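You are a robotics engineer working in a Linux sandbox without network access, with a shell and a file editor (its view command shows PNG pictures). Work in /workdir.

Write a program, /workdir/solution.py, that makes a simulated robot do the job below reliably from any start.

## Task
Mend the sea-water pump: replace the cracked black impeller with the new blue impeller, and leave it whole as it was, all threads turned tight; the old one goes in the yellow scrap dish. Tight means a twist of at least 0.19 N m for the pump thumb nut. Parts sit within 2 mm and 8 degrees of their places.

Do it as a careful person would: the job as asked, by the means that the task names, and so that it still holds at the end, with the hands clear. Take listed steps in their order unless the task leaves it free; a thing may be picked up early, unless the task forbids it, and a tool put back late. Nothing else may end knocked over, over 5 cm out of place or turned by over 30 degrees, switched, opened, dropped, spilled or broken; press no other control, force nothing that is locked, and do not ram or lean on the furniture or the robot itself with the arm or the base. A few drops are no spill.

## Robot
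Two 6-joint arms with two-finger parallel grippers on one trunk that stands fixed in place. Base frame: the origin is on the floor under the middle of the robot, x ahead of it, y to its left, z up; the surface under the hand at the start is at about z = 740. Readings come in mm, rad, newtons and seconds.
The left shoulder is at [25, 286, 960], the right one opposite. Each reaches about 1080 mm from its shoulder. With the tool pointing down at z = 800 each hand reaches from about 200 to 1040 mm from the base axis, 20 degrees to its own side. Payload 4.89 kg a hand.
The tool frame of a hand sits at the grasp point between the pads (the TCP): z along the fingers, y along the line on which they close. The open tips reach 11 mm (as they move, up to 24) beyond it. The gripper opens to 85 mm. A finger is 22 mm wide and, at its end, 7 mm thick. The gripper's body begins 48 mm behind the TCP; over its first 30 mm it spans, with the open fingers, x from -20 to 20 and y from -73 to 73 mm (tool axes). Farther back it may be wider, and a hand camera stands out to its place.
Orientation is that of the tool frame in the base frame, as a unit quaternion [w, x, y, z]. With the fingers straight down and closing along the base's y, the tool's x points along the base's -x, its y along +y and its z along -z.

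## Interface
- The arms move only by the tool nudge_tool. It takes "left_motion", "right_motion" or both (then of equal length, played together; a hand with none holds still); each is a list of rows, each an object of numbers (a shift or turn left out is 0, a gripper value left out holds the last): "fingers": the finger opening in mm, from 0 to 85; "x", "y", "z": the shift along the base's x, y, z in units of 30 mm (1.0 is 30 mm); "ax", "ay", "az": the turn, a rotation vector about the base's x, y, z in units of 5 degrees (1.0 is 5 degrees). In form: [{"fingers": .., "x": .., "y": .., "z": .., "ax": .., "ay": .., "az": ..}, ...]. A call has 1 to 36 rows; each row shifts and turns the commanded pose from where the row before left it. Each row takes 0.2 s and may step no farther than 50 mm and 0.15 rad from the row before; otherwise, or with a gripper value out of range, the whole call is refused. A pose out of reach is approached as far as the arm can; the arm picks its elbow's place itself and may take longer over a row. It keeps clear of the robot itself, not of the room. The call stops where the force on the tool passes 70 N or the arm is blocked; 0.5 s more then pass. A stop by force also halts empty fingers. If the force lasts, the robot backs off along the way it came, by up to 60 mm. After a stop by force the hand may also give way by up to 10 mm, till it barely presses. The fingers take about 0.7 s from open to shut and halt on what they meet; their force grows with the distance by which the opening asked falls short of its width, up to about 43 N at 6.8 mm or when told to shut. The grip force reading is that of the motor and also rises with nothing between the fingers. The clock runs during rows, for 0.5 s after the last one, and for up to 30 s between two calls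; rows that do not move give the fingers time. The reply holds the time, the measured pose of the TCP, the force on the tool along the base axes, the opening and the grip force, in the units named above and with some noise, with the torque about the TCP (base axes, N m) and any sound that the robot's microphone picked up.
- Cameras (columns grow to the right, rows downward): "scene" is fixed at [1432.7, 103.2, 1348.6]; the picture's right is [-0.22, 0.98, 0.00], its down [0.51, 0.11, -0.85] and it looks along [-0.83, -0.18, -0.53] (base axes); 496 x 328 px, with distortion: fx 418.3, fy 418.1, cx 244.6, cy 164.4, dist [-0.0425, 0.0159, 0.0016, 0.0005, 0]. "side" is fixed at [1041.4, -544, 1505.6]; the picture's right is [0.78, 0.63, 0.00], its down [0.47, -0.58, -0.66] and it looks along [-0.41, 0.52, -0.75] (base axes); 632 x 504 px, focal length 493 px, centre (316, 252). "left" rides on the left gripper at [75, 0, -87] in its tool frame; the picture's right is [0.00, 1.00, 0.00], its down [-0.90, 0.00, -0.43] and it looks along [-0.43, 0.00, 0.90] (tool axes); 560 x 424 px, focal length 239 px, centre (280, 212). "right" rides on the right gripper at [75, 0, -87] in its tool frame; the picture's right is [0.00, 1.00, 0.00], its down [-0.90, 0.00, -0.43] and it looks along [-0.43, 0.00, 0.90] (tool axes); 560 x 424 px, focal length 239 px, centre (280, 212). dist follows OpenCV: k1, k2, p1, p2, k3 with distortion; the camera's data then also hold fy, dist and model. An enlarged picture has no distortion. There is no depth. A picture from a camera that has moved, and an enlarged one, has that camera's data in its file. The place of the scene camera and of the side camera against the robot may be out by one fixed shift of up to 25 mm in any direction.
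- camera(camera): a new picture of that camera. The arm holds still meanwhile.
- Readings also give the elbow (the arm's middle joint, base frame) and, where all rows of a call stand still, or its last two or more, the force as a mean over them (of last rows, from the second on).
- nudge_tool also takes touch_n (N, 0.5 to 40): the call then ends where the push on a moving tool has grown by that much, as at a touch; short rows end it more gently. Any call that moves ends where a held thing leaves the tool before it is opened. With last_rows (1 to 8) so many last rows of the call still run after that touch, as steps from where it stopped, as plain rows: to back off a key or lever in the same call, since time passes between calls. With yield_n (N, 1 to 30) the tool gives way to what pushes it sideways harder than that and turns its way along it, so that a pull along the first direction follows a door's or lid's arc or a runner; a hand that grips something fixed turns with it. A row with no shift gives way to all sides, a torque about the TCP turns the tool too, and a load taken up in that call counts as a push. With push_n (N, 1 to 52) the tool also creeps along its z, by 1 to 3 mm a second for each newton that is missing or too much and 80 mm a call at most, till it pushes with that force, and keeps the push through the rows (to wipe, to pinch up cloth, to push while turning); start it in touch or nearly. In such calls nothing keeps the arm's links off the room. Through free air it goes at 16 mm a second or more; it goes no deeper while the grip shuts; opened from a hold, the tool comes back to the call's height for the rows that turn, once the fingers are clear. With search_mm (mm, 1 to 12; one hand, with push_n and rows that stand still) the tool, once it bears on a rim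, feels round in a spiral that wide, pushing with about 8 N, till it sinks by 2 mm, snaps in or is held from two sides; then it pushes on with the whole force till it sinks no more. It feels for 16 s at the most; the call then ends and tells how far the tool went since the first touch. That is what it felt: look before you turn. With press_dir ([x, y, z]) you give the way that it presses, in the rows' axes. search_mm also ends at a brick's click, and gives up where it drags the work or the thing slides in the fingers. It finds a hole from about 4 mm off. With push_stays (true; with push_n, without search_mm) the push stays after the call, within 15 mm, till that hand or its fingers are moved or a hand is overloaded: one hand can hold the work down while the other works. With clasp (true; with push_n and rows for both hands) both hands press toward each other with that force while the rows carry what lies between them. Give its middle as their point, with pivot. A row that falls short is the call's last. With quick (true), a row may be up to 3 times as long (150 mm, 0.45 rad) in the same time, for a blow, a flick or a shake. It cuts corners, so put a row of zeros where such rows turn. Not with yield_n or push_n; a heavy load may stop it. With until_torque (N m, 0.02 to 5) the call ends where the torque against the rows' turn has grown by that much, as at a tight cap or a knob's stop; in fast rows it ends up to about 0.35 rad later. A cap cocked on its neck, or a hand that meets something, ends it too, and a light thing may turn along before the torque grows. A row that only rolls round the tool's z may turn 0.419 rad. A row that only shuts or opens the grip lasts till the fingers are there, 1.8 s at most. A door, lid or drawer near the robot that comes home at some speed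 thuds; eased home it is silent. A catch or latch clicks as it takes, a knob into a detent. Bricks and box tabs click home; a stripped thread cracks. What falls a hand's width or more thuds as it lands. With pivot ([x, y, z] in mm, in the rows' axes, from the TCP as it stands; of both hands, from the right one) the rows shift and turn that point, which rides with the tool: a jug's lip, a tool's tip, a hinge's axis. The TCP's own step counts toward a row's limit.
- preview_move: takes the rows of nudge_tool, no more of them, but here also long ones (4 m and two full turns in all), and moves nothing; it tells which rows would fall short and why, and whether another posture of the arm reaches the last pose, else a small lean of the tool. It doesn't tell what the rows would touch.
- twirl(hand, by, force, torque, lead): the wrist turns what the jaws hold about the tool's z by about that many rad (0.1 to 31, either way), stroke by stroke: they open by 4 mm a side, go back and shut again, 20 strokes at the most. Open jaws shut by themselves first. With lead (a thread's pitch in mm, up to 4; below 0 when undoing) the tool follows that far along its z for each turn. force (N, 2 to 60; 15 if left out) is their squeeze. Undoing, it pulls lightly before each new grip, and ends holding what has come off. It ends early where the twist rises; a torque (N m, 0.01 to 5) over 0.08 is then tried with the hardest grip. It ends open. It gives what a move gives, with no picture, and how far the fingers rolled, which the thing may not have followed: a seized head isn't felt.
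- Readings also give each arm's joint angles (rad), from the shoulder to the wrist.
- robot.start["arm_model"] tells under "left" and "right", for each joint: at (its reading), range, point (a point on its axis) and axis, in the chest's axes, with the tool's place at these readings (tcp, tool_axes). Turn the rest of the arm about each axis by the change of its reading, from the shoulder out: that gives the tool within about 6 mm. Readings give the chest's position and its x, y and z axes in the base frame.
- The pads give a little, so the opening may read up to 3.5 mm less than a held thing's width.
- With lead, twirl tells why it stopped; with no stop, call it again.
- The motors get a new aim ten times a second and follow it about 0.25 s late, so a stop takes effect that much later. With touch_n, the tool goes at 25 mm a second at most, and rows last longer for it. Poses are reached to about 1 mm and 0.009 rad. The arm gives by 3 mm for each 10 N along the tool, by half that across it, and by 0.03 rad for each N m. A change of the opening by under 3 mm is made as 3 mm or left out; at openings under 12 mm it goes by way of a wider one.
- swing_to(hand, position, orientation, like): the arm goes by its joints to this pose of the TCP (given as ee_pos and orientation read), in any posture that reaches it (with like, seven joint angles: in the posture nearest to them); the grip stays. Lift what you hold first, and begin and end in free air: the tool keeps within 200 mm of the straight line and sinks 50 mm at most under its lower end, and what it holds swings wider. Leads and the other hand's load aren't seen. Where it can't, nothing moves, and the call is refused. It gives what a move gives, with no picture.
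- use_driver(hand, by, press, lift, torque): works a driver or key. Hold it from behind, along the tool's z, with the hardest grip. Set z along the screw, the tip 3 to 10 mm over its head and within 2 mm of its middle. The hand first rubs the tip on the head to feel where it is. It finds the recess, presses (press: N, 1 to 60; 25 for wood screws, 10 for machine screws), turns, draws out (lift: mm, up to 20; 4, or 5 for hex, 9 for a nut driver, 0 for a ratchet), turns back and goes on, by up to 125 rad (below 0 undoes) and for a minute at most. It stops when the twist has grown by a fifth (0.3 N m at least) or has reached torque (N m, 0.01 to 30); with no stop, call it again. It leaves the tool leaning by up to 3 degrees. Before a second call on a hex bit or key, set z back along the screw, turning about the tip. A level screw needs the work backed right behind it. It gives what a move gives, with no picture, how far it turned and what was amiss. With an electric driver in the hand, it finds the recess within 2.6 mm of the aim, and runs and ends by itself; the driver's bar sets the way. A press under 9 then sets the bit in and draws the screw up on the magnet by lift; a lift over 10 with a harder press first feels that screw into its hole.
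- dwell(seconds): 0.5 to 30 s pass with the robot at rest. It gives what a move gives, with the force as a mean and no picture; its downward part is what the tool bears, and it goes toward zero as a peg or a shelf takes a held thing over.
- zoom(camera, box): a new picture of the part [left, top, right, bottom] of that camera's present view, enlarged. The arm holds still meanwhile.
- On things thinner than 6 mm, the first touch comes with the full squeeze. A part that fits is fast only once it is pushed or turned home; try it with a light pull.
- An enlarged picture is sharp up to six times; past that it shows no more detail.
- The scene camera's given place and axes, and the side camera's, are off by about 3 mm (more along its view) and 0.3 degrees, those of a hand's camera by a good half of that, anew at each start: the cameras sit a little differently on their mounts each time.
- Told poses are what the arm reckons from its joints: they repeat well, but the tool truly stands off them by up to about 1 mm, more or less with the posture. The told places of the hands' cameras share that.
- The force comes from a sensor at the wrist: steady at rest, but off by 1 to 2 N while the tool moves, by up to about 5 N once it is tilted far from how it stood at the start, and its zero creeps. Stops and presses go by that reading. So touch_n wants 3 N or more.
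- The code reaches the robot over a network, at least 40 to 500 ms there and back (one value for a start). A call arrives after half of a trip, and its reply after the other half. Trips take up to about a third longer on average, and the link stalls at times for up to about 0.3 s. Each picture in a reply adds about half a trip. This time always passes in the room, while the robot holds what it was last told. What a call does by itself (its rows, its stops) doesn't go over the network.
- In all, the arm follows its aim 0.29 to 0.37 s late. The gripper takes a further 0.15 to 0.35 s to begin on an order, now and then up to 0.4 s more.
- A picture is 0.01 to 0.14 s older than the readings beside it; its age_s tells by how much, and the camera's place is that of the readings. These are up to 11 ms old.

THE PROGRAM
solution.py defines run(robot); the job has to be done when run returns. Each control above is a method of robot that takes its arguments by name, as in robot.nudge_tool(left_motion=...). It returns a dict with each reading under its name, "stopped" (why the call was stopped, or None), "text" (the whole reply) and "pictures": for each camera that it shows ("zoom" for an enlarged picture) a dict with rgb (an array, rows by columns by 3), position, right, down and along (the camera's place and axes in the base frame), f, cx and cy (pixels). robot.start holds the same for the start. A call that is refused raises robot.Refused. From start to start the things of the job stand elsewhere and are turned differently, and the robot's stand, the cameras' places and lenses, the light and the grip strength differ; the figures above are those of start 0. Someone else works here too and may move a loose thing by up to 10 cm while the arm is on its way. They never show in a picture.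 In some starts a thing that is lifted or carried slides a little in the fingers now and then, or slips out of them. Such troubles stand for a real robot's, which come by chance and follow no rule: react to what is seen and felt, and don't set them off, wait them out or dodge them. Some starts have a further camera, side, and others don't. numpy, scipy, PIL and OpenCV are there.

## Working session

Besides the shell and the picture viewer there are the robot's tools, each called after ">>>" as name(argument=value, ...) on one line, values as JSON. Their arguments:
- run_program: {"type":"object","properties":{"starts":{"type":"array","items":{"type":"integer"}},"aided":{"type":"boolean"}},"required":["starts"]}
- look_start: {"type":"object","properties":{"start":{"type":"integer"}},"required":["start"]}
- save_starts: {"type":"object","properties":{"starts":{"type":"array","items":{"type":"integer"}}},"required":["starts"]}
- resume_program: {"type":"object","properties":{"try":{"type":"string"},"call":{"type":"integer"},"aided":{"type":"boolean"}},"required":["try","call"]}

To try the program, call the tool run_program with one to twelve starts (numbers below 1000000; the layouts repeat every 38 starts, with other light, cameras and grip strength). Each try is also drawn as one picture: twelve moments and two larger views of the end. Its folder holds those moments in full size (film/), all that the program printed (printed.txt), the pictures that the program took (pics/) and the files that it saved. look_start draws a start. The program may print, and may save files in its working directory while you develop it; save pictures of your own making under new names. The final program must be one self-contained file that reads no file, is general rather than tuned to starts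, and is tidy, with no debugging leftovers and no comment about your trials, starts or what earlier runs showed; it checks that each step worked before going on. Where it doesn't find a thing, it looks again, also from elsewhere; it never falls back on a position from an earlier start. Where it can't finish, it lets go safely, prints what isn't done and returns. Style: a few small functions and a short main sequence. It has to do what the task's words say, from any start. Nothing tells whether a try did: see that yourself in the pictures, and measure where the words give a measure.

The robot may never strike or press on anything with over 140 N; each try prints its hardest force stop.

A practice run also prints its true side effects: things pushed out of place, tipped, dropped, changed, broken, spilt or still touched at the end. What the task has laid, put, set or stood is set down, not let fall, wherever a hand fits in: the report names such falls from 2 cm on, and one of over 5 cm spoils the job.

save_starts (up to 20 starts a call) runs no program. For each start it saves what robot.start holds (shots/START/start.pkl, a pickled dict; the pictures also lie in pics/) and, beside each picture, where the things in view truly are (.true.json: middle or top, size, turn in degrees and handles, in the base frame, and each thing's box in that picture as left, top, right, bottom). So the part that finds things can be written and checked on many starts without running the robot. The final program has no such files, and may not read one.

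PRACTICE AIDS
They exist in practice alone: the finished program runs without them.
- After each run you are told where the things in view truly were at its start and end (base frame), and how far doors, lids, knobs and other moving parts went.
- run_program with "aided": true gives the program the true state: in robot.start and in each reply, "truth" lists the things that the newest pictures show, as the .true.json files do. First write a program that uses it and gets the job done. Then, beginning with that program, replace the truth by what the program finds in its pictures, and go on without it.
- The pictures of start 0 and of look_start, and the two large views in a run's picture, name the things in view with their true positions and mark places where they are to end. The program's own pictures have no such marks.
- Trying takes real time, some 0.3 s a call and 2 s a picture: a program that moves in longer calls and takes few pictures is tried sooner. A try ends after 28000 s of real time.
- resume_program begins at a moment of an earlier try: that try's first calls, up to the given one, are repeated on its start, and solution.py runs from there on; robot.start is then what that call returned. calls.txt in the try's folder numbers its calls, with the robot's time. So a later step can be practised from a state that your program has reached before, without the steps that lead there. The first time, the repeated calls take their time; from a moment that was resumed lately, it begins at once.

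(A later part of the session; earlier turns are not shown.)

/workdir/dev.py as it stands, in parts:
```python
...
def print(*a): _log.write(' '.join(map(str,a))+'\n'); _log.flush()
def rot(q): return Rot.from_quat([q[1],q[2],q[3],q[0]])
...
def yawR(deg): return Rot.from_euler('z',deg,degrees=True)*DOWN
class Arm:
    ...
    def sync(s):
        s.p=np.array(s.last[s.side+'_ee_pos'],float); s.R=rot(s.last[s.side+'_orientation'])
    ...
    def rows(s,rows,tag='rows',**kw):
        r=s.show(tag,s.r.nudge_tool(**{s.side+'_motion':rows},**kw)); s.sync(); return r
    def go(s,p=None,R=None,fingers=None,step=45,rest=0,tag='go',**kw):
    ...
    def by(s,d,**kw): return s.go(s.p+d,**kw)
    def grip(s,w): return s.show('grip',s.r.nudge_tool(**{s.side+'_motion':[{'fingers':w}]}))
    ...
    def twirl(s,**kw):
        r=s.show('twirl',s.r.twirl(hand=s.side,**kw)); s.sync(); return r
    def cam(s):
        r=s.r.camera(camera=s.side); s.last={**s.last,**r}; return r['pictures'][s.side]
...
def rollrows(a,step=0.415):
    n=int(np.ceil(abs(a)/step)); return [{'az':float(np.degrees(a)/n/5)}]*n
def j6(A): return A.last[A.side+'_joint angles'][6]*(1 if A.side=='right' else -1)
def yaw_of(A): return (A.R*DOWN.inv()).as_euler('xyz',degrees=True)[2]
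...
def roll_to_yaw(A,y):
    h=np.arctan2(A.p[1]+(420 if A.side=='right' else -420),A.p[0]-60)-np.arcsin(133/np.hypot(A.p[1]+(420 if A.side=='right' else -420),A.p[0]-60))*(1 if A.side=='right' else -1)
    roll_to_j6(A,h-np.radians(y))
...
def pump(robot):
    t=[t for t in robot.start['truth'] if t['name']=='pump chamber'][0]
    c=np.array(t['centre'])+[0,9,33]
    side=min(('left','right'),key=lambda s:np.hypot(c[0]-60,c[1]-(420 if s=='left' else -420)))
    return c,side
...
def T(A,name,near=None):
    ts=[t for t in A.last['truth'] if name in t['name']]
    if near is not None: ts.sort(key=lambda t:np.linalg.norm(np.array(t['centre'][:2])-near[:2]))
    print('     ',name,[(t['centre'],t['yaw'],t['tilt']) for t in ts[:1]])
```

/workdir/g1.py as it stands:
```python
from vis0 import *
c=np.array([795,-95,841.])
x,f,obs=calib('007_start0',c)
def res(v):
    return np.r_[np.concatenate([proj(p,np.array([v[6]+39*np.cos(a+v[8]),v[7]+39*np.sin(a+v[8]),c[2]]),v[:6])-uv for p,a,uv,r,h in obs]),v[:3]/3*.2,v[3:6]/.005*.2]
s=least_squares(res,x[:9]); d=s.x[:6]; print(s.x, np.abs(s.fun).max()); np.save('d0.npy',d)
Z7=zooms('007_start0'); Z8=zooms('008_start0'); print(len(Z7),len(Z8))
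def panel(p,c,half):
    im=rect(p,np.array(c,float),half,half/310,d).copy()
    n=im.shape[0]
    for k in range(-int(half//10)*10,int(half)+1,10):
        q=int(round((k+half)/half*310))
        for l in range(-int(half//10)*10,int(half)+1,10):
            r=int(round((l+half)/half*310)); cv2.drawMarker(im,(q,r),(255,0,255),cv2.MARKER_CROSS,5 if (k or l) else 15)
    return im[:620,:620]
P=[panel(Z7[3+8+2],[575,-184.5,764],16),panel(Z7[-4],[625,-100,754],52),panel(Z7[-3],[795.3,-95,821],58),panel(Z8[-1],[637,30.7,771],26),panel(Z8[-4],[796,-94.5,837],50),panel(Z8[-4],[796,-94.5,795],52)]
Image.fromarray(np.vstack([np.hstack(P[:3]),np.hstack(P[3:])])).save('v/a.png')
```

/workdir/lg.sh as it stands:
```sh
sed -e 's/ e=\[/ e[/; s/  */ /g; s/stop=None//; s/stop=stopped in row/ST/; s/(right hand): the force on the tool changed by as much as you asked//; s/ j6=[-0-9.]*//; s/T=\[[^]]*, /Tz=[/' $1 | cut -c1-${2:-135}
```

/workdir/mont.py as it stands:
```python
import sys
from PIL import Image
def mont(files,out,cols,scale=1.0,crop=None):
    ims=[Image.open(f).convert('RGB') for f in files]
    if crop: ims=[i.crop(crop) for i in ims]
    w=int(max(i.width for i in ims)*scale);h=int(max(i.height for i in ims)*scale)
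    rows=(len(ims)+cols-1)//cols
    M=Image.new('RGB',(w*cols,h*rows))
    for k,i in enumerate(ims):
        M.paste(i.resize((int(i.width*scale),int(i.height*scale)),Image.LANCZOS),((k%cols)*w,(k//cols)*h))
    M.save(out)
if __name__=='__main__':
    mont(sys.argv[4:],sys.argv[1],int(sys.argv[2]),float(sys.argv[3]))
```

```bash
cd /workdir && cat > e.py <<'EOF'
def run(robot):
    c=np.array([795.8,-94.5,841]); A=Arm(robot,'right'); n=c+[-33.8,19.5,0]
    def step(a,**kw):
        r=A.r.nudge_tool(right_motion=rollrows(-a,0.2)+[{},{},{}],**kw); A.last=r; A.sync()
        ts=[t for t in r.get('truth',[]) if 'nut' in t['name'] and t['centre'][2]>800]
        print(round(j6(A),3),r['right_ee_pos'],r['right_ft_torque'][2],r['right_ft_force'],r['right_grasp_force'],r['stopped'],[l for l in r['text'].split('\n') if 'sound' in l or 'hear' in l],[(t['yaw']) for t in ts])
        return r
    A.grip(31); A.go([761.2,-75.2,866]); A.go([761.2,-75.2,858.3],step=3,rest=2); A.grip(0)
    step(4.0); A.cam(); T(A,'nut',n)
    for k in range(7):
        r=step(0.2)
    A.cam(); T(A,'nut',n)
    A.rows([{'fingers':31}]+rollrows(4.5)+[{'fingers':0}],tag='back')
    for k in range(30):
        r=step(0.1 if k<20 else 0.2)
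        if k%4==3: A.cam(); T(A,'nut',n)
        if r['stopped']: break
    A.cam(); T(A,'nut',n)
    A.grip(31); A.by([0,0,30])
EOF
cat dev.py e.py > solution.py
```

```text
(no output)
```

>>> resume_program(try="012_start0", call=247, aided=true)

```text
start 0: the program ran to its end; ended at 600 s after 55 calls; force stops 0; side effects: none; picture: runs/014_start0/film.png
truly, at the start (base frame, mm): new blue impeller middle [637.0, 30.0, 760.0], turned 3.0 degrees; pump chamber middle [795.0, -104.0, 808.0], turned 180.0 degrees; pump cover middle [795.0, -104.0, 830.0], turned 180.0 degrees; pump thumb nut middle [795.0, -134.0, 833.0], turned 180.0 degrees; pump thumb nut middle [829.0, -76.0, 833.0], turned 180.0 degrees; pump thumb nut middle [761.0, -76.0, 833.0], turned 180.0 degrees; yellow scrap dish inside top [495.0, -90.0, 753.0], turned 180.0 degrees; pump leaflet middle [833.0, -377.0, 873.0], turned 179.0 degrees; yellow scrap dish middle [495.0, -90.0, 761.0], turned 180.0 degrees; pump pedestal middle [795.0, -95.0, 793.0], turned 180.0 degrees
truly, at the end (base frame, mm): pump chamber middle [796.0, -105.0, 808.0], turned 180.0 degrees; pump cover middle [796.0, -104.0, 831.0], turned 180.0 degrees; pump thumb nut middle [575.0, -186.0, 756.0], turned 93.0 degrees; pump thumb nut middle [620.0, -186.0, 756.0], turned 80.0 degrees; pump thumb nut middle [762.0, -76.0, 833.0], turned 162.0 degrees; cracked black impeller middle [496.0, -90.0, 764.0], turned 180.0 degrees; yellow scrap dish inside top [495.0, -90.0, 753.0], turned 180.0 degrees; pump pedestal middle [795.0, -95.0, 793.0], turned 180.0 degrees; pump kit board middle [795.0, -70.0, 744.0], turned 180.0 degrees; yellow scrap dish middle [495.0, -90.0, 761.0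], turned 180.0 degrees; pump leaflet middle [833.0, -377.0, 873.0], turned 179.0 degrees
```

```bash
cd /workdir && sh lg.sh runs/014_start0/log.txt 170 | head -70; cat runs/014_start0/printed.txt | tail
```

```text
grip t=516.0 p=[760.7, -75.0, 862.0] e[ 0.12 -0.34 176.91] F=[-0.1, -0.2, 0.3] Tz=[0.03] w=30.9 g=0.1  
go t=517.0 p=[761.8, -74.9, 866.3] e[ 0.01 -0.34 176.91] F=[0.4, -0.2, 0.6] Tz=[0.0] w=30.9 g=0.1  
go t=518.9 p=[761.5, -74.9, 858.5] e[ 0.12 -0.34 176.91] F=[-0.2, 0.1, 0.8] Tz=[0.02] w=30.4 g=0.0  
grip t=520.4 p=[761.5, -75.2, 858.6] e[ 0.12 -0.34 176.91] F=[-0.2, -1.1, 0.7] Tz=[0.02] w=23.9 g=43.1  
1.204 [760.5, -74.8, 858.1] 0.05 [-3.1, 1.3, 0.8] 42.3 None [] [-99.0]
 nut [([762.0, -76.0, 833.0], -99.0, 0)]
1.401 [760.7, -74.7, 858.1] 0.05 [-3.5, 0.9, 0.3] 42.4 None [] [-110.0]
1.607 [760.8, -74.7, 858.1] 0.07 [0.1, 3.1, 0.1] 42.5 None [] [-122.0]
1.801 [760.9, -74.8, 858.1] 0.06 [0.0, 2.6, 0.4] 42.6 None [] [-133.0]
2.002 [761.0, -74.8, 858.0] 0.1 [-0.2, 2.5, 0.2] 43.0 None [] [-144.0]
2.203 [761.0, -74.9, 858.0] 0.1 [-1.4, 3.3, 0.5] 42.5 None [] [-155.0]
2.396 [761.0, -75.2, 858.0] 0.1 [-1.4, 0.3, 0.9] 42.7 None [] [-165.0]
2.594 [761.0, -75.2, 858.0] 0.16 [0.1, -0.6, 0.3] 42.9 None [] [-175.0]
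 nut [([762.0, -76.0, 833.0], -175.0, 0)]
back t=543.0 p=[761.3, -75.2, 858.1] e[ 0.16 -0.31 125.38] F=[-2.0, -0.8, 0.8] Tz=[0.04] w=24.8 g=43.1  
-1.81 [761.3, -75.2, 858.1] 0.12 [0.4, -0.6, 0.2] 42.8 None [] [-175.0]
-1.703 [761.2, -75.2, 858.0] 0.05 [-0.4, 0.3, 0.2] 42.7 None [] [-175.0]
-1.611 [761.2, -75.2, 858.0] 0.16 [-0.9, -0.4, 1.0] 42.1 None [] [-176.0]
-1.51 [761.1, -75.1, 858.0] 0.18 [-0.1, -0.2, 1.1] 43.2 None [] [-178.0]
 nut [([762.0, -76.0, 833.0], -178.0, 0)]
-1.408 [761.1, -75.0, 858.0] 0.19 [1.2, -0.2, 0.3] 43.2 None [] [179.0]
-1.306 [761.1, -75.0, 858.0] 0.2 [-0.2, 0.4, 0.3] 42.6 None [] [178.0]
-1.211 [761.1, -74.9, 857.9] 0.17 [-0.2, -0.6, 0.2] 42.9 None [] [178.0]
-1.108 [761.1, -74.9, 857.9] 0.13 [0.0, 0.0, 0.4] 42.4 None [] [177.0]
 nut [([762.0, -76.0, 833.0], 177.0, 0)]
-1.005 [761.1, -74.8, 857.9] 0.15 [0.2, -0.3, 0.4] 43.4 None [] [177.0]
-0.906 [761.1, -74.8, 857.9] 0.21 [-0.8, 0.2, 1.2] 43.0 None [] [176.0]
-0.806 [761.1, -75.0, 857.9] 0.22 [-1.4, 2.7, 0.3] 42.9 None [] [174.0]
-0.707 [761.0, -75.1, 857.8] 0.21 [-3.4, -0.7, 1.3] 42.9 None [] [173.0]
 nut [([762.0, -76.0, 833.0], 173.0, 0)]
-0.606 [761.0, -75.0, 857.8] 0.2 [-0.1, -0.1, 0.1] 42.6 None [] [173.0]
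-0.503 [761.1, -74.9, 857.8] 0.14 [0.4, 0.1, 0.2] 43.3 None [] [173.0]
-0.408 [761.1, -74.9, 857.8] 0.16 [0.6, -0.3, 0.3] 42.8 None [] [173.0]
-0.309 [761.1, -74.9, 857.8] 0.23 [-0.2, 0.5, 0.5] 43.1 None [] [172.0]
 nut [([762.0, -76.0, 833.0], 172.0, 0)]
-0.206 [761.1, -74.9, 857.8] 0.19 [-0.3, -0.4, 0.9] 42.5 None [] [170.0]
-0.103 [761.1, -74.9, 857.8] 0.21 [0.7, -0.1, 0.2] 43.1 None [] [169.0]
-0.005 [761.0, -74.9, 857.8] 0.19 [-0.8, 0.7, 0.0] 42.6 None [] [169.0]
0.096 [761.5, -74.8, 857.9] 0.09 [1.7, 0.9, 0.7] 42.6 None [] [169.0]
 nut [([762.0, -76.0, 833.0], 169.0, 0)]
0.291 [761.3, -74.9, 857.8] 0.24 [-0.5, -0.4, 0.8] 42.7 None [] [168.0]
0.492 [761.3, -75.0, 857.8] 0.21 [-0.9, -0.3, 0.8] 43.0 None [] [167.0]
0.7 [761.2, -74.9, 857.9] 0.08 [0.4, 0.4, 0.3] 42.6 None [] [167.0]
0.892 [761.3, -75.0, 857.9] 0.26 [0.3, 0.5, 0.4] 42.8 None [] [166.0]
 nut [([762.0, -76.0, 833.0], 166.0, 0)]
1.094 [761.2, -75.0, 857.9] 0.17 [0.9, 0.3, 0.9] 42.9 None [] [165.0]
1.297 [761.1, -75.0, 857.9] 0.13 [0.3, -0.1, 0.7] 42.5 None [] [165.0]
1.496 [761.1, -74.9, 857.8] 0.26 [-0.6, -0.2, 0.6] 42.2 None [] [164.0]
1.698 [761.1, -74.8, 857.8] 0.16 [1.1, 0.2, 0.2] 42.0 None [] [163.0]
 nut [([762.0, -76.0, 833.0], 163.0, 0)]
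1.897 [761.1, -74.7, 857.9] 0.23 [0.2, 0.0, 1.1] 42.6 None [] [163.0]
2.093 [761.1, -75.2, 857.9] 0.23 [0.1, 1.4, 0.3] 42.5 None [] [162.0]
 nut [([762.0, -76.0, 833.0], 162.0, 0)]
grip t=598.3 p=[761.0, -75.2, 857.8] e[ 0.02 -0.16 -104.13] F=[-0.1, 0.4, 0.3] Tz=[0.02] w=30.9 g=0.1  
go t=599.3 p=[761.5, -75.2, 888.2] e[ 0.02 -0.16 -104.13] F=[0.0, 0.1, -0.2] Tz=[0.01] w=30.9 g=0.0  
```

```bash
cd /workdir && cat > e.py <<'EOF'
def run(robot):
    c=np.array([795.8,-94.5,841]); A=Arm(robot,'right'); n=c+[-33.8,19.5,0]
    def step(a,**kw):
        r=A.r.nudge_tool(right_motion=rollrows(-a,0.2)+[{},{},{}],**kw); A.last=r; A.sync()
        ts=[t for t in r.get('truth',[]) if 'nut' in t['name'] and t['centre'][2]>800]
        print(round(j6(A),3),r['right_ee_pos'],r['right_ft_torque'][2],r['right_ft_force'],r['right_grasp_force'],r['stopped'],[l for l in r['text'].split('\n') if 'sound' in l or 'hear' in l],[(t['yaw']) for t in ts])
        return r
    A.grip(31); A.go([761.2,-75.2,866]); A.go([761.2,-75.2,858.3],step=3,rest=2); A.grip(0)
    step(4.0); A.cam(); T(A,'nut',n)
    A.grip(31); A.go([761.2,-75.2,866]); roll_to_yaw(A,10)
    A.go([761.2,-75.2,852],yawR(10),step=3,rest=2); A.grip(0)
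    for k in range(7):
        r=step(0.2)
    A.cam(); T(A,'nut',n)
    A.rows([{'fingers':31}]+rollrows(1.4)+[{'fingers':0}],tag='back')
    for k in range(14):
        r=step(0.1)
        if k%4==3: A.cam(); T(A,'nut',n)
        if r['stopped']: break
    A.cam(); T(A,'nut',n)
    A.rows([{'fingers':31}]+rollrows(1.4)+[{'fingers':0}],tag='back')
    step(1.4)
    A.cam(); T(A,'nut',n)
    A.rows([{'fingers':31}]+rollrows(1.4)+[{'fingers':0}],tag='back')
    r=A.rows(rollrows(-1.4,0.1),until_torque=0.25); print(r['text'])
    A.cam(); T(A,'nut',n)
    A.grip(31); A.go([761.2,-75.2,859]); 
    r=A.twirl(by=1.0,force=43,torque=0.4,lead=1); print(r['text'])
    A.cam(); T(A,'nut',n)
    r=A.twirl(by=-1.0,force=43,torque=0.4,lead=-1); print(r['text'])
    A.cam(); T(A,'nut',n)
    A.grip(31); A.by([0,0,30])
EOF
cat dev.py e.py > solution.py; grep -n "twirl" runs/00[3-6]*/solution.py | head
```

```text
runs/004_start0/solution.py:33:    def twirl(s,**kw):
runs/004_start0/solution.py:34:        r=s.show('twirl',s.r.twirl(hand=s.side,**kw)); s.sync(); return r
runs/004_start0/solution.py:64:    A.twirl(by=-3.0,force=40,lead=-1)
runs/004_start0/solution.py:67:        A.twirl(by=-6.28,force=40,lead=-1)
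runs/005_start0/solution.py:33:    def twirl(s,**kw):
runs/005_start0/solution.py:34:        r=s.show('twirl',s.r.twirl(hand=s.side,**kw)); s.sync(); return r
runs/005_start0/solution.py:55:        r=A.twirl(by=-6.28,force=40,lead=-1)
runs/006_start0/solution.py:33:    def twirl(s,**kw):
runs/006_start0/solution.py:34:        r=s.show('twirl',s.r.twirl(hand=s.side,**kw)); s.sync(); return r
runs/006_start38/solution.py:33:    def twirl(s,**kw):
```

>>> resume_program(try="012_start0", call=247, aided=true)

```text
start 0: the program ran to its end; ended at 621 s after 52 calls; force stops 0; side effects: none; picture: runs/015_start0/film.png
truly, at the start (base frame, mm): new blue impeller middle [637.0, 30.0, 760.0], turned 3.0 degrees; pump chamber middle [795.0, -104.0, 808.0], turned 180.0 degrees; pump cover middle [795.0, -104.0, 830.0], turned 180.0 degrees; pump thumb nut middle [795.0, -134.0, 833.0], turned 180.0 degrees; pump thumb nut middle [829.0, -76.0, 833.0], turned 180.0 degrees; pump thumb nut middle [761.0, -76.0, 833.0], turned 180.0 degrees; yellow scrap dish inside top [495.0, -90.0, 753.0], turned 180.0 degrees; pump leaflet middle [833.0, -377.0, 873.0], turned 179.0 degrees; yellow scrap dish middle [495.0, -90.0, 761.0], turned 180.0 degrees; pump pedestal middle [795.0, -95.0, 793.0], turned 180.0 degrees
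truly, at the end (base frame, mm): pump chamber middle [796.0, -105.0, 808.0], turned 180.0 degrees; pump cover middle [796.0, -104.0, 831.0], turned 180.0 degrees; pump thumb nut middle [575.0, -185.0, 756.0], turned 93.0 degrees; pump thumb nut middle [621.0, -186.0, 756.0], turned 80.0 degrees; pump thumb nut middle [762.0, -76.0, 833.0], turned 174.0 degrees; cracked black impeller middle [496.0, -90.0, 764.0], turned 180.0 degrees; yellow scrap dish inside top [495.0, -90.0, 753.0], turned 180.0 degrees; pump pedestal middle [795.0, -95.0, 793.0], turned 180.0 degrees; pump kit board middle [795.0, -70.0, 744.0], turned 180.0 degrees; yellow scrap dish middle [495.0, -90.0, 761.0], turned 180.0 degrees; pump leaflet middle [833.0, -377.0, 873.0], turned 179.0 degrees
```

```bash
cd /workdir && sh lg.sh runs/015_start0/log.txt 400 | grep -v -e '^left' -e '^chest' -e '^right_' -e '^truth' | cut -c1-330 | head -90
```

```text
grip t=516.0 p=[760.7, -75.0, 862.0] e[ 0.12 -0.34 176.91] F=[-0.1, -0.2, 0.3] Tz=[0.03] w=30.9 g=0.1  
go t=517.0 p=[761.8, -74.9, 866.3] e[ 0.01 -0.34 176.91] F=[0.4, -0.2, 0.6] Tz=[0.0] w=30.9 g=0.1  
go t=518.9 p=[761.5, -74.9, 858.5] e[ 0.12 -0.34 176.91] F=[-0.2, 0.1, 0.8] Tz=[0.02] w=30.4 g=0.0  
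grip t=520.4 p=[761.5, -75.2, 858.6] e[ 0.12 -0.34 176.91] F=[-0.2, -1.1, 0.7] Tz=[0.02] w=23.9 g=43.1  
1.204 [760.5, -74.8, 858.1] 0.05 [-2.9, 1.2, 0.6] 42.3 None [] [-99.0]
 nut [([762.0, -76.0, 833.0], -99.0, 0)]
grip t=527.8 p=[761.7, -75.0, 858.5] e[ -0.1 -0.31 -52.57] F=[-0.3, 0.0, 0.6] Tz=[0.02] w=31.3 g=0.1  
go t=528.9 p=[761.8, -76.3, 866.7] e[ -0.1 -0.31 -52.57] F=[0.5, 0.1, -0.2] Tz=[0.01] w=31.3 g=0.1  
roll t=530.4 p=[761.9, -76.2, 866.8] e[-0.15 -0.33 10.33] F=[0.1, -0.3, 0.0] Tz=[0.01] w=31.3 g=0.0  
go t=532.6 p=[761.9, -76.0, 852.3] e[-0.14 -0.33 10.21] F=[-0.2, -0.1, 0.7] Tz=[0.03] w=31.3 g=0.1  
grip t=534.1 p=[761.8, -75.1, 852.6] e[ 0.08 -0.35 10.1 ] F=[0.3, 2.6, 0.8] Tz=[0.0] w=24.4 g=42.9  
0.305 [761.8, -75.2, 852.6] 0.04 [-0.4, 2.4, 0.4] 42.4 None [] [-110.0]
0.508 [761.9, -75.4, 852.5] 0.06 [0.0, 3.0, 0.2] 42.6 None [] [-121.0]
0.705 [761.8, -75.5, 852.5] 0.04 [-0.7, -0.9, 0.9] 42.6 None [] [-132.0]
0.906 [761.7, -75.6, 852.5] 0.05 [0.0, -1.0, 0.4] 42.8 None [] [-143.0]
1.107 [761.6, -75.8, 852.4] 0.11 [-3.6, -2.1, 1.4] 42.7 None [] [-153.0]
1.306 [761.6, -76.1, 852.3] 0.14 [-3.8, -2.0, 1.3] 42.1 None [] [-163.0]
1.499 [761.6, -76.5, 852.0] 0.18 [-3.7, -2.7, 0.9] 42.5 None [] [-173.0]
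 nut [([762.0, -76.0, 833.0], -173.0, 0)]
back t=549.9 p=[762.4, -74.9, 852.4] e[ 0.22 -0.13 9.98] F=[-0.6, 1.1, 1.3] Tz=[0.0] w=24.8 g=43.1  
0.206 [762.2, -75.0, 852.0] 0.11 [-1.1, 3.1, 0.8] 42.4 None [] [-173.0]
0.3 [761.9, -75.1, 851.9] 0.14 [-0.9, 3.7, 0.3] 42.9 None [] [-174.0]
0.401 [761.9, -75.1, 851.8] 0.09 [0.1, 4.0, 0.7] 43.2 None [] [-174.0]
0.504 [762.0, -75.2, 851.8] 0.14 [-0.9, -0.2, 0.3] 43.4 None [] [-176.0]
 nut [([762.0, -76.0, 833.0], -176.0, 0)]
0.606 [762.0, -75.3, 851.8] 0.19 [-0.5, -0.1, 1.0] 43.1 None [] [-179.0]
0.705 [762.0, -75.4, 851.9] 0.2 [-0.8, -0.4, 0.2] 42.2 None [] [180.0]
0.801 [762.0, -75.5, 851.9] 0.17 [-0.8, -0.9, 0.7] 42.5 None [] [179.0]
0.902 [762.0, -75.6, 851.9] 0.16 [0.5, 0.0, 0.3] 42.7 None [] [178.0]
 nut [([762.0, -76.0, 833.0], 178.0, 0)]
1.007 [761.9, -75.7, 851.9] 0.06 [0.1, -0.5, -0.2] 43.1 None [] [178.0]
1.101 [761.8, -75.8, 852.0] 0.14 [-0.7, -0.6, 0.4] 42.5 None [] [178.0]
1.201 [761.8, -75.9, 852.0] 0.22 [0.4, -0.6, 0.4] 42.8 None [] [176.0]
1.3 [761.8, -76.1, 851.9] 0.22 [-4.5, -1.2, 0.3] 42.5 None [] [174.0]
 nut [([762.0, -76.0, 833.0], 174.0, 0)]
1.4 [762.2, -77.1, 851.8] 0.26 [0.2, -2.5, 0.5] 43.2 None [] [173.0]
1.501 [761.5, -76.2, 851.8] 0.17 [-1.1, -1.1, 0.4] 43.2 None [] [173.0]
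 nut [([762.0, -76.0, 833.0], 173.0, 0)]
back t=578.9 p=[762.2, -74.9, 853.5] e[ 0.1 -0.12 10.21] F=[-0.8, 2.1, 0.1] Tz=[0.01] w=24.4 g=42.8  
1.506 [761.7, -76.5, 851.9] 0.22 [-4.5, -4.4, 0.1] 43.7 None [] [170.0]
 nut [([762.0, -76.0, 833.0], 170.0, 0)]
back t=585.9 p=[762.0, -74.9, 853.3] e[-0.11 0.01 9.87] F=[0.0, 1.7, 1.0] Tz=[-0.04] w=24.4 g=42.9  
rows t=587.1 p=[761.8, -75.1, 852.6] e[ 0.11 -0.01 5.5 ] F=[0.2, 1.7, 0.6] Tz=[-0.26] w=23.9 g=43.0 ST 3 (right hand): the torque grew by the amount asked; the commanded pose is now the measured one ['stopped in row 3 (right hand): the torque grew by the amount asked; the commanded pose is now the measured one']
time_s: 587.1
right joints allow a turn about the tool's z of: [2.793, -3.142]
stopped in row 3 (right hand): the torque grew by the amount asked; the commanded pose is now the measured one
 nut [([762.0, -76.0, 833.0], 171.0, 0)]
grip t=590.1 p=[761.8, -75.1, 852.6] e[ 0.11 -0.01 5.96] F=[0.1, 0.0, 0.5] Tz=[0.0] w=31.3 g=0.0  
go t=591.2 p=[761.1, -75.1, 858.8] e[ 0.23 -0.01 5.96] F=[0.2, 0.1, 0.0] Tz=[0.02] w=31.3 g=0.1  
twirl t=604.5 p=[761.0, -74.9, 858.7] e[ 0.11 -0. 1.95] F=[0.3, 0.5, 0.5] Tz=[0.0] w=36.3 g=0.2 stop=the twist at the wrist rose to the torque asked for ['fingers rolled: 0.0', 'strokes: 2', 'stopped: the twist at the wrist rose to the torque asked for']
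time_s: 604.5
fingers rolled: 0.0
strokes: 2
stopped: the twist at the wrist rose to the torque asked for
 nut [([762.0, -76.0, 833.0], 170.0, 0)]
twirl t=618.1 p=[761.0, -75.0, 858.8] e[ 0. 0. 10.21] F=[-0.2, 0.3, 0.1] Tz=[0.01] w=37.2 g=0.1 stop=the twist at the wrist rose to the torque asked for ['fingers rolled: 0.0', 'strokes: 2', 'stopped: the twist at the wrist rose to the torque asked for']
time_s: 618.1
fingers rolled: 0.0
strokes: 2
stopped: the twist at the wrist rose to the torque asked for
 nut [([762.0, -76.0, 833.0], 174.0, 0)]
grip t=619.8 p=[761.0, -75.0, 858.8] e[ 0. 0. 10.21] F=[-0.4, 0.3, -0.3] Tz=[0.01] w=31.3 g=0.1  
go t=620.8 p=[760.6, -75.4, 889.1] e[ 0. 0. 10.21] F=[-0.3, 0.0, 0.5] Tz=[0.0] w=31.3 g=0.1  
```

```bash
cd /workdir && cat > e.py <<'EOF'
def run(robot):
    c,side=pump(robot); A=Arm(robot,side)
    def ny(n):
        A.cam(); ts=[t for t in A.last['truth'] if 'nut' in t['name']]
        ts.sort(key=lambda t:np.linalg.norm(np.array(t['centre'][:2])-n[:2])); return ts[0]['yaw']
    def turn(n,a,tq,st=0.06):
        A.grip(0); y0=yaw_of(A)
        r=A.r.nudge_tool(**{side+'_motion':rollrows(a,st)},until_torque=tq); A.last=r; A.sync(); g=r[side+'_grasp_force']
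        dy=yaw_of(A)-y0
        r2=A.r.nudge_tool(**{side+'_motion':[{'fingers':31}]}); A.last=r2
        print('tq',tq,'turned',round(dy,1),'Tz',r[side+'_ft_torque'][2],'g',g,r['stopped'] and r['stopped'][:60],'nut',ny(n),[l for l in r['text'].split('\n') if 'sound' in l or 'hear' in l or 'crack' in l and 'truth' not in l])
        A.R=rot(A.last[side+'_orientation'])
        A.go(np.r_[n[:2],859],yawR(20),tag='')
    n=c+[-33.8,19.5,0]
    A.go(np.r_[n[:2],885],yawR(20),fingers=31); A.go(np.r_[n[:2],859],step=15)
    print('start',ny(n))
    for tq in (0.1,0.2,0.3,0.4): turn(n,0.3,tq)
    A.grip(0); A.rows(rollrows(1.5)); A.grip(31); A.go(np.r_[n[:2],859],yawR(20)); print(ny(n))
    for tq in (0.06,0.1,0.14,0.18,0.22,0.26,0.3,0.4,0.5,0.6,0.8): turn(n,-1.2 if tq<0.2 else -0.6,tq)
    A.by([0,0,30])
EOF
cat dev.py e.py > solution.py
```

```text
(no output)
```

>>> run_program(starts=[0,3], aided=true)

```text
start 0: the program ran to its end; ended at 140 s after 84 calls; force stops 0; side effects: none; picture: runs/016_start0/film.png
truly, at the start (base frame, mm): new blue impeller middle [637.0, 30.0, 760.0], turned 3.0 degrees; pump chamber middle [795.0, -104.0, 808.0], turned 180.0 degrees; pump cover middle [795.0, -104.0, 830.0], turned 180.0 degrees; pump thumb nut middle [795.0, -134.0, 833.0], turned 180.0 degrees; pump thumb nut middle [829.0, -76.0, 833.0], turned 180.0 degrees; pump thumb nut middle [761.0, -76.0, 833.0], turned 180.0 degrees; yellow scrap dish inside top [495.0, -90.0, 753.0], turned 180.0 degrees; pump leaflet middle [833.0, -377.0, 873.0], turned 179.0 degrees; yellow scrap dish middle [495.0, -90.0, 761.0], turned 180.0 degrees; pump pedestal middle [795.0, -95.0, 793.0], turned 180.0 degrees
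truly, at the end (base frame, mm): new blue impeller middle [637.0, 29.0, 760.0], turned 3.0 degrees; pump chamber middle [795.0, -105.0, 808.0], turned -180.0 degrees; pump cover middle [795.0, -105.0, 830.0], turned -180.0 degrees; pump thumb nut middle [795.0, -135.0, 833.0], turned -180.0 degrees; pump thumb nut middle [829.0, -76.0, 833.0], turned -180.0 degrees; pump thumb nut middle [761.0, -76.0, 833.0], turned 147.0 degrees; yellow scrap dish inside top [495.0, -90.0, 753.0], turned 180.0 degrees; pump pedestal middle [795.0, -96.0, 793.0], turned 180.0 degrees; pump kit board middle [795.0, -71.0, 744.0], turned 180.0 degrees; yellow scrap dish middle [495.0, -90.0, 761.0], turned 180.0 degrees; pump leaflet middle [833.0, -377.0, 873.0], turned 179.0 degrees

start 3: the program ran to its end; ended at 117 s after 84 calls; force stops 0; side effects: none; picture: runs/016_start3/film.png
truly, at the start (base frame, mm): new blue impeller middle [642.0, 16.0, 760.0], turned 49.0 degrees; pump chamber middle [795.0, -54.0, 808.0], turned 180.0 degrees; pump cover middle [795.0, -54.0, 830.0], turned 180.0 degrees; pump thumb nut middle [795.0, -84.0, 833.0], turned 180.0 degrees; pump thumb nut middle [829.0, -26.0, 833.0], turned 180.0 degrees; pump thumb nut middle [761.0, -26.0, 833.0], turned 180.0 degrees; yellow scrap dish inside top [495.0, -40.0, 753.0], turned 180.0 degrees; pump leaflet middle [762.0, -314.0, 873.0], turned -178.0 degrees; pump pedestal middle [795.0, -45.0, 793.0], turned 180.0 degrees; yellow scrap dish middle [495.0, -40.0, 761.0], turned 180.0 degrees; pump kit board middle [795.0, -20.0, 744.0], turned 180.0 degrees
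truly, at the end (base frame, mm): new blue impeller middle [642.0, 16.0, 760.0], turned 49.0 degrees; pump chamber middle [795.0, -54.0, 808.0], turned 180.0 degrees; pump cover middle [795.0, -54.0, 830.0], turned 180.0 degrees; pump thumb nut middle [795.0, -84.0, 833.0], turned -180.0 degrees; pump thumb nut middle [829.0, -25.0, 833.0], turned -180.0 degrees; pump thumb nut middle [761.0, -25.0, 833.0], turned 147.0 degrees; yellow scrap dish inside top [495.0, -40.0, 753.0], turned 180.0 degrees; pump pedestal middle [795.0, -45.0, 793.0], turned 180.0 degrees; pump kit board middle [795.0, -20.0, 744.0], turned 180.0 degrees; pump leaflet middle [762.0, -314.0, 873.0], turned -178.0 degrees; yellow scrap dish middle [495.0, -40.0, 761.0], turned 180.0 degrees
```

```bash
cd /workdir && for s in 0 3; do grep -v -e '^grip' -e '^  *t=' -e '^go' runs/016_start$s/log.txt | cut -c1-200; echo; done; grep '^grip' runs/016_start3/log.txt | head -3
```

```text
start 180.0
tq 0.1 turned 17.1 Tz -0.03 g 43.1 None nut -163.0 []
tq 0.2 turned 17.1 Tz -0.04 g 43.0 None nut -146.0 []
tq 0.3 turned 17.2 Tz -0.03 g 43.0 None nut -129.0 []
tq 0.4 turned 17.3 Tz -0.02 g 43.2 None nut -112.0 []
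rows       t=37.8 p=[760.7, -75.1, 859.6] e=[ -0.39  -0.44 105.85] F=[-5.4, 8.7, 1.1] T=[0.13, 0.01, -0.03] w=24.4 g=42.6 j6=-1.564 stop=None 
-34.0
tq 0.06 turned -68.4 Tz 0.02 g 43.0 None nut -102.0 []
tq 0.1 turned -68.7 Tz 0.05 g 43.3 None nut -166.0 []
tq 0.14 turned -15.0 Tz -0.14 g 43.1 stopped in row 5 (right hand): the torque grew by the amount nut 179.0 []
tq 0.18 turned -4.7 Tz -0.15 g 42.7 stopped in row 3 (right hand): the torque grew by the amount nut 179.0 []
tq 0.22 turned -10.9 Tz -0.16 g 43.2 stopped in row 4 (right hand): the torque grew by the amount nut 173.0 []
tq 0.26 turned -15.0 Tz -0.2 g 43.3 stopped in row 5 (right hand): the torque grew by the amount nut 170.0 []
tq 0.3 turned -26.4 Tz -0.16 g 43.0 stopped in row 9 (right hand): the torque grew by the amount nut 160.0 []
tq 0.4 turned -6.2 Tz -0.09 g 42.7 stopped in row 3 (right hand): the torque grew by the amount nut 153.0 []
tq 0.5 turned -34.0 Tz 0.15 g 43.4 None nut 149.0 []
tq 0.6 turned -34.1 Tz 0.11 g 43.0 None nut 148.0 []
tq 0.8 turned -34.3 Tz 0.09 g 42.9 None nut 147.0 []

start 180.0
tq 0.1 turned 17.0 Tz -0.05 g 40.6 None nut -162.0 []
tq 0.2 turned 17.2 Tz -0.05 g 40.9 None nut -145.0 []
tq 0.3 turned 17.3 Tz -0.05 g 40.7 None nut -128.0 []
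tq 0.4 turned 16.8 Tz -0.02 g 40.8 None nut -111.0 []
rows       t=31.0 p=[761.3, -25.3, 858.9] e=[  0.23   0.46 105.37] F=[0.3, -3.0, 1.7] T=[-0.01, -0.01, -0.04] w=24.4 g=41.0 j6=-1.492 stop=None 
-25.0
tq 0.06 turned -68.4 Tz 0.0 g 41.3 None nut -94.0 []
tq 0.1 turned -68.6 Tz 0.03 g 40.6 None nut -162.0 []
tq 0.14 turned -13.8 Tz -0.14 g 40.9 stopped in row 5 (right hand): the torque grew by the amount nut -176.0 []
tq 0.18 turned -10.9 Tz -0.19 g 40.6 stopped in row 4 (right hand): the torque grew by the amount nut 174.0 []
tq 0.22 turned -11.2 Tz -0.21 g 41.2 stopped in row 5 (right hand): the torque grew by the amount nut 173.0 []
tq 0.26 turned -12.9 Tz -0.21 g 40.7 stopped in row 5 (right hand): the torque grew by the amount nut 172.0 []
tq 0.3 turned -26.9 Tz -0.26 g 40.9 stopped in row 9 (right hand): the torque grew by the amount nut 159.0 []
tq 0.4 turned -6.4 Tz -0.15 g 40.2 stopped in row 3 (right hand): the torque grew by the amount nut 152.0 []
tq 0.5 turned -9.9 Tz -0.08 g 40.9 stopped in row 4 (right hand): the torque grew by the amount nut 150.0 []
tq 0.6 turned -34.0 Tz 0.12 g 40.7 None nut 148.0 []
tq 0.8 turned -34.4 Tz 0.11 g 40.1 None nut 147.0 []

grip       t=5.0 p=[761.1, -25.9, 859.1] e=[-0.25 -0.07 19.7 ] F=[0.9, -2.7, 0.5] T=[-0.29, -0.16, -0.09] w=24.4 g=40.3 j6=0.002 stop=None 
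grip       t=11.0 p=[761.7, -25.7, 859.0] e=[ 0.06  0.34 20.15] F=[0.7, -2.5, 0.3] T=[-0.09, 0.0, -0.03] w=24.8 g=41.4 j6=-0.009 stop=None 
grip       t=16.6 p=[761.0, -25.8, 859.2] e=[-0.07  0.25 20.17] F=[0.4, -2.9, 0.5] T=[0.04, -0.04, -0.02] w=24.0 g=41.0 j6=-0.007 stop=None 
```

```bash
cd /workdir && python3 mont.py v/a.png 4 0.8 shots/0/pics/000_right.png shots/1/pics/000_left.png shots/5/pics/000_left.png shots/7/pics/000_right.png shots/12/pics/000_right.png shots/19/pics/000_right.png shots/24/pics/000_left.png shots/31/pics/000_left.png shots/13/pics/000_right.png shots/28/pics/000_left.png shots/32/pics/000_right.png shots/36/pics/000_left.png; python3 g1.py >/dev/null; cp v/a.png v/b.png;  python3 mont.py v/a.png 4 0.8 shots/0/pics/000_right.png shots/1/pics/000_left.png shots/5/pics/000_left.png shots/7/pics/000_right.png shots/12/pics/000_right.png shots/19/pics/000_right.png shots/24/pics/000_left.png shots/31/pics/000_left.png shots/13/pics/000_right.png shots/28/pics/000_left.png shots/32/pics/000_right.png shots/36/pics/000_left.png
```

```text
(no output)
```

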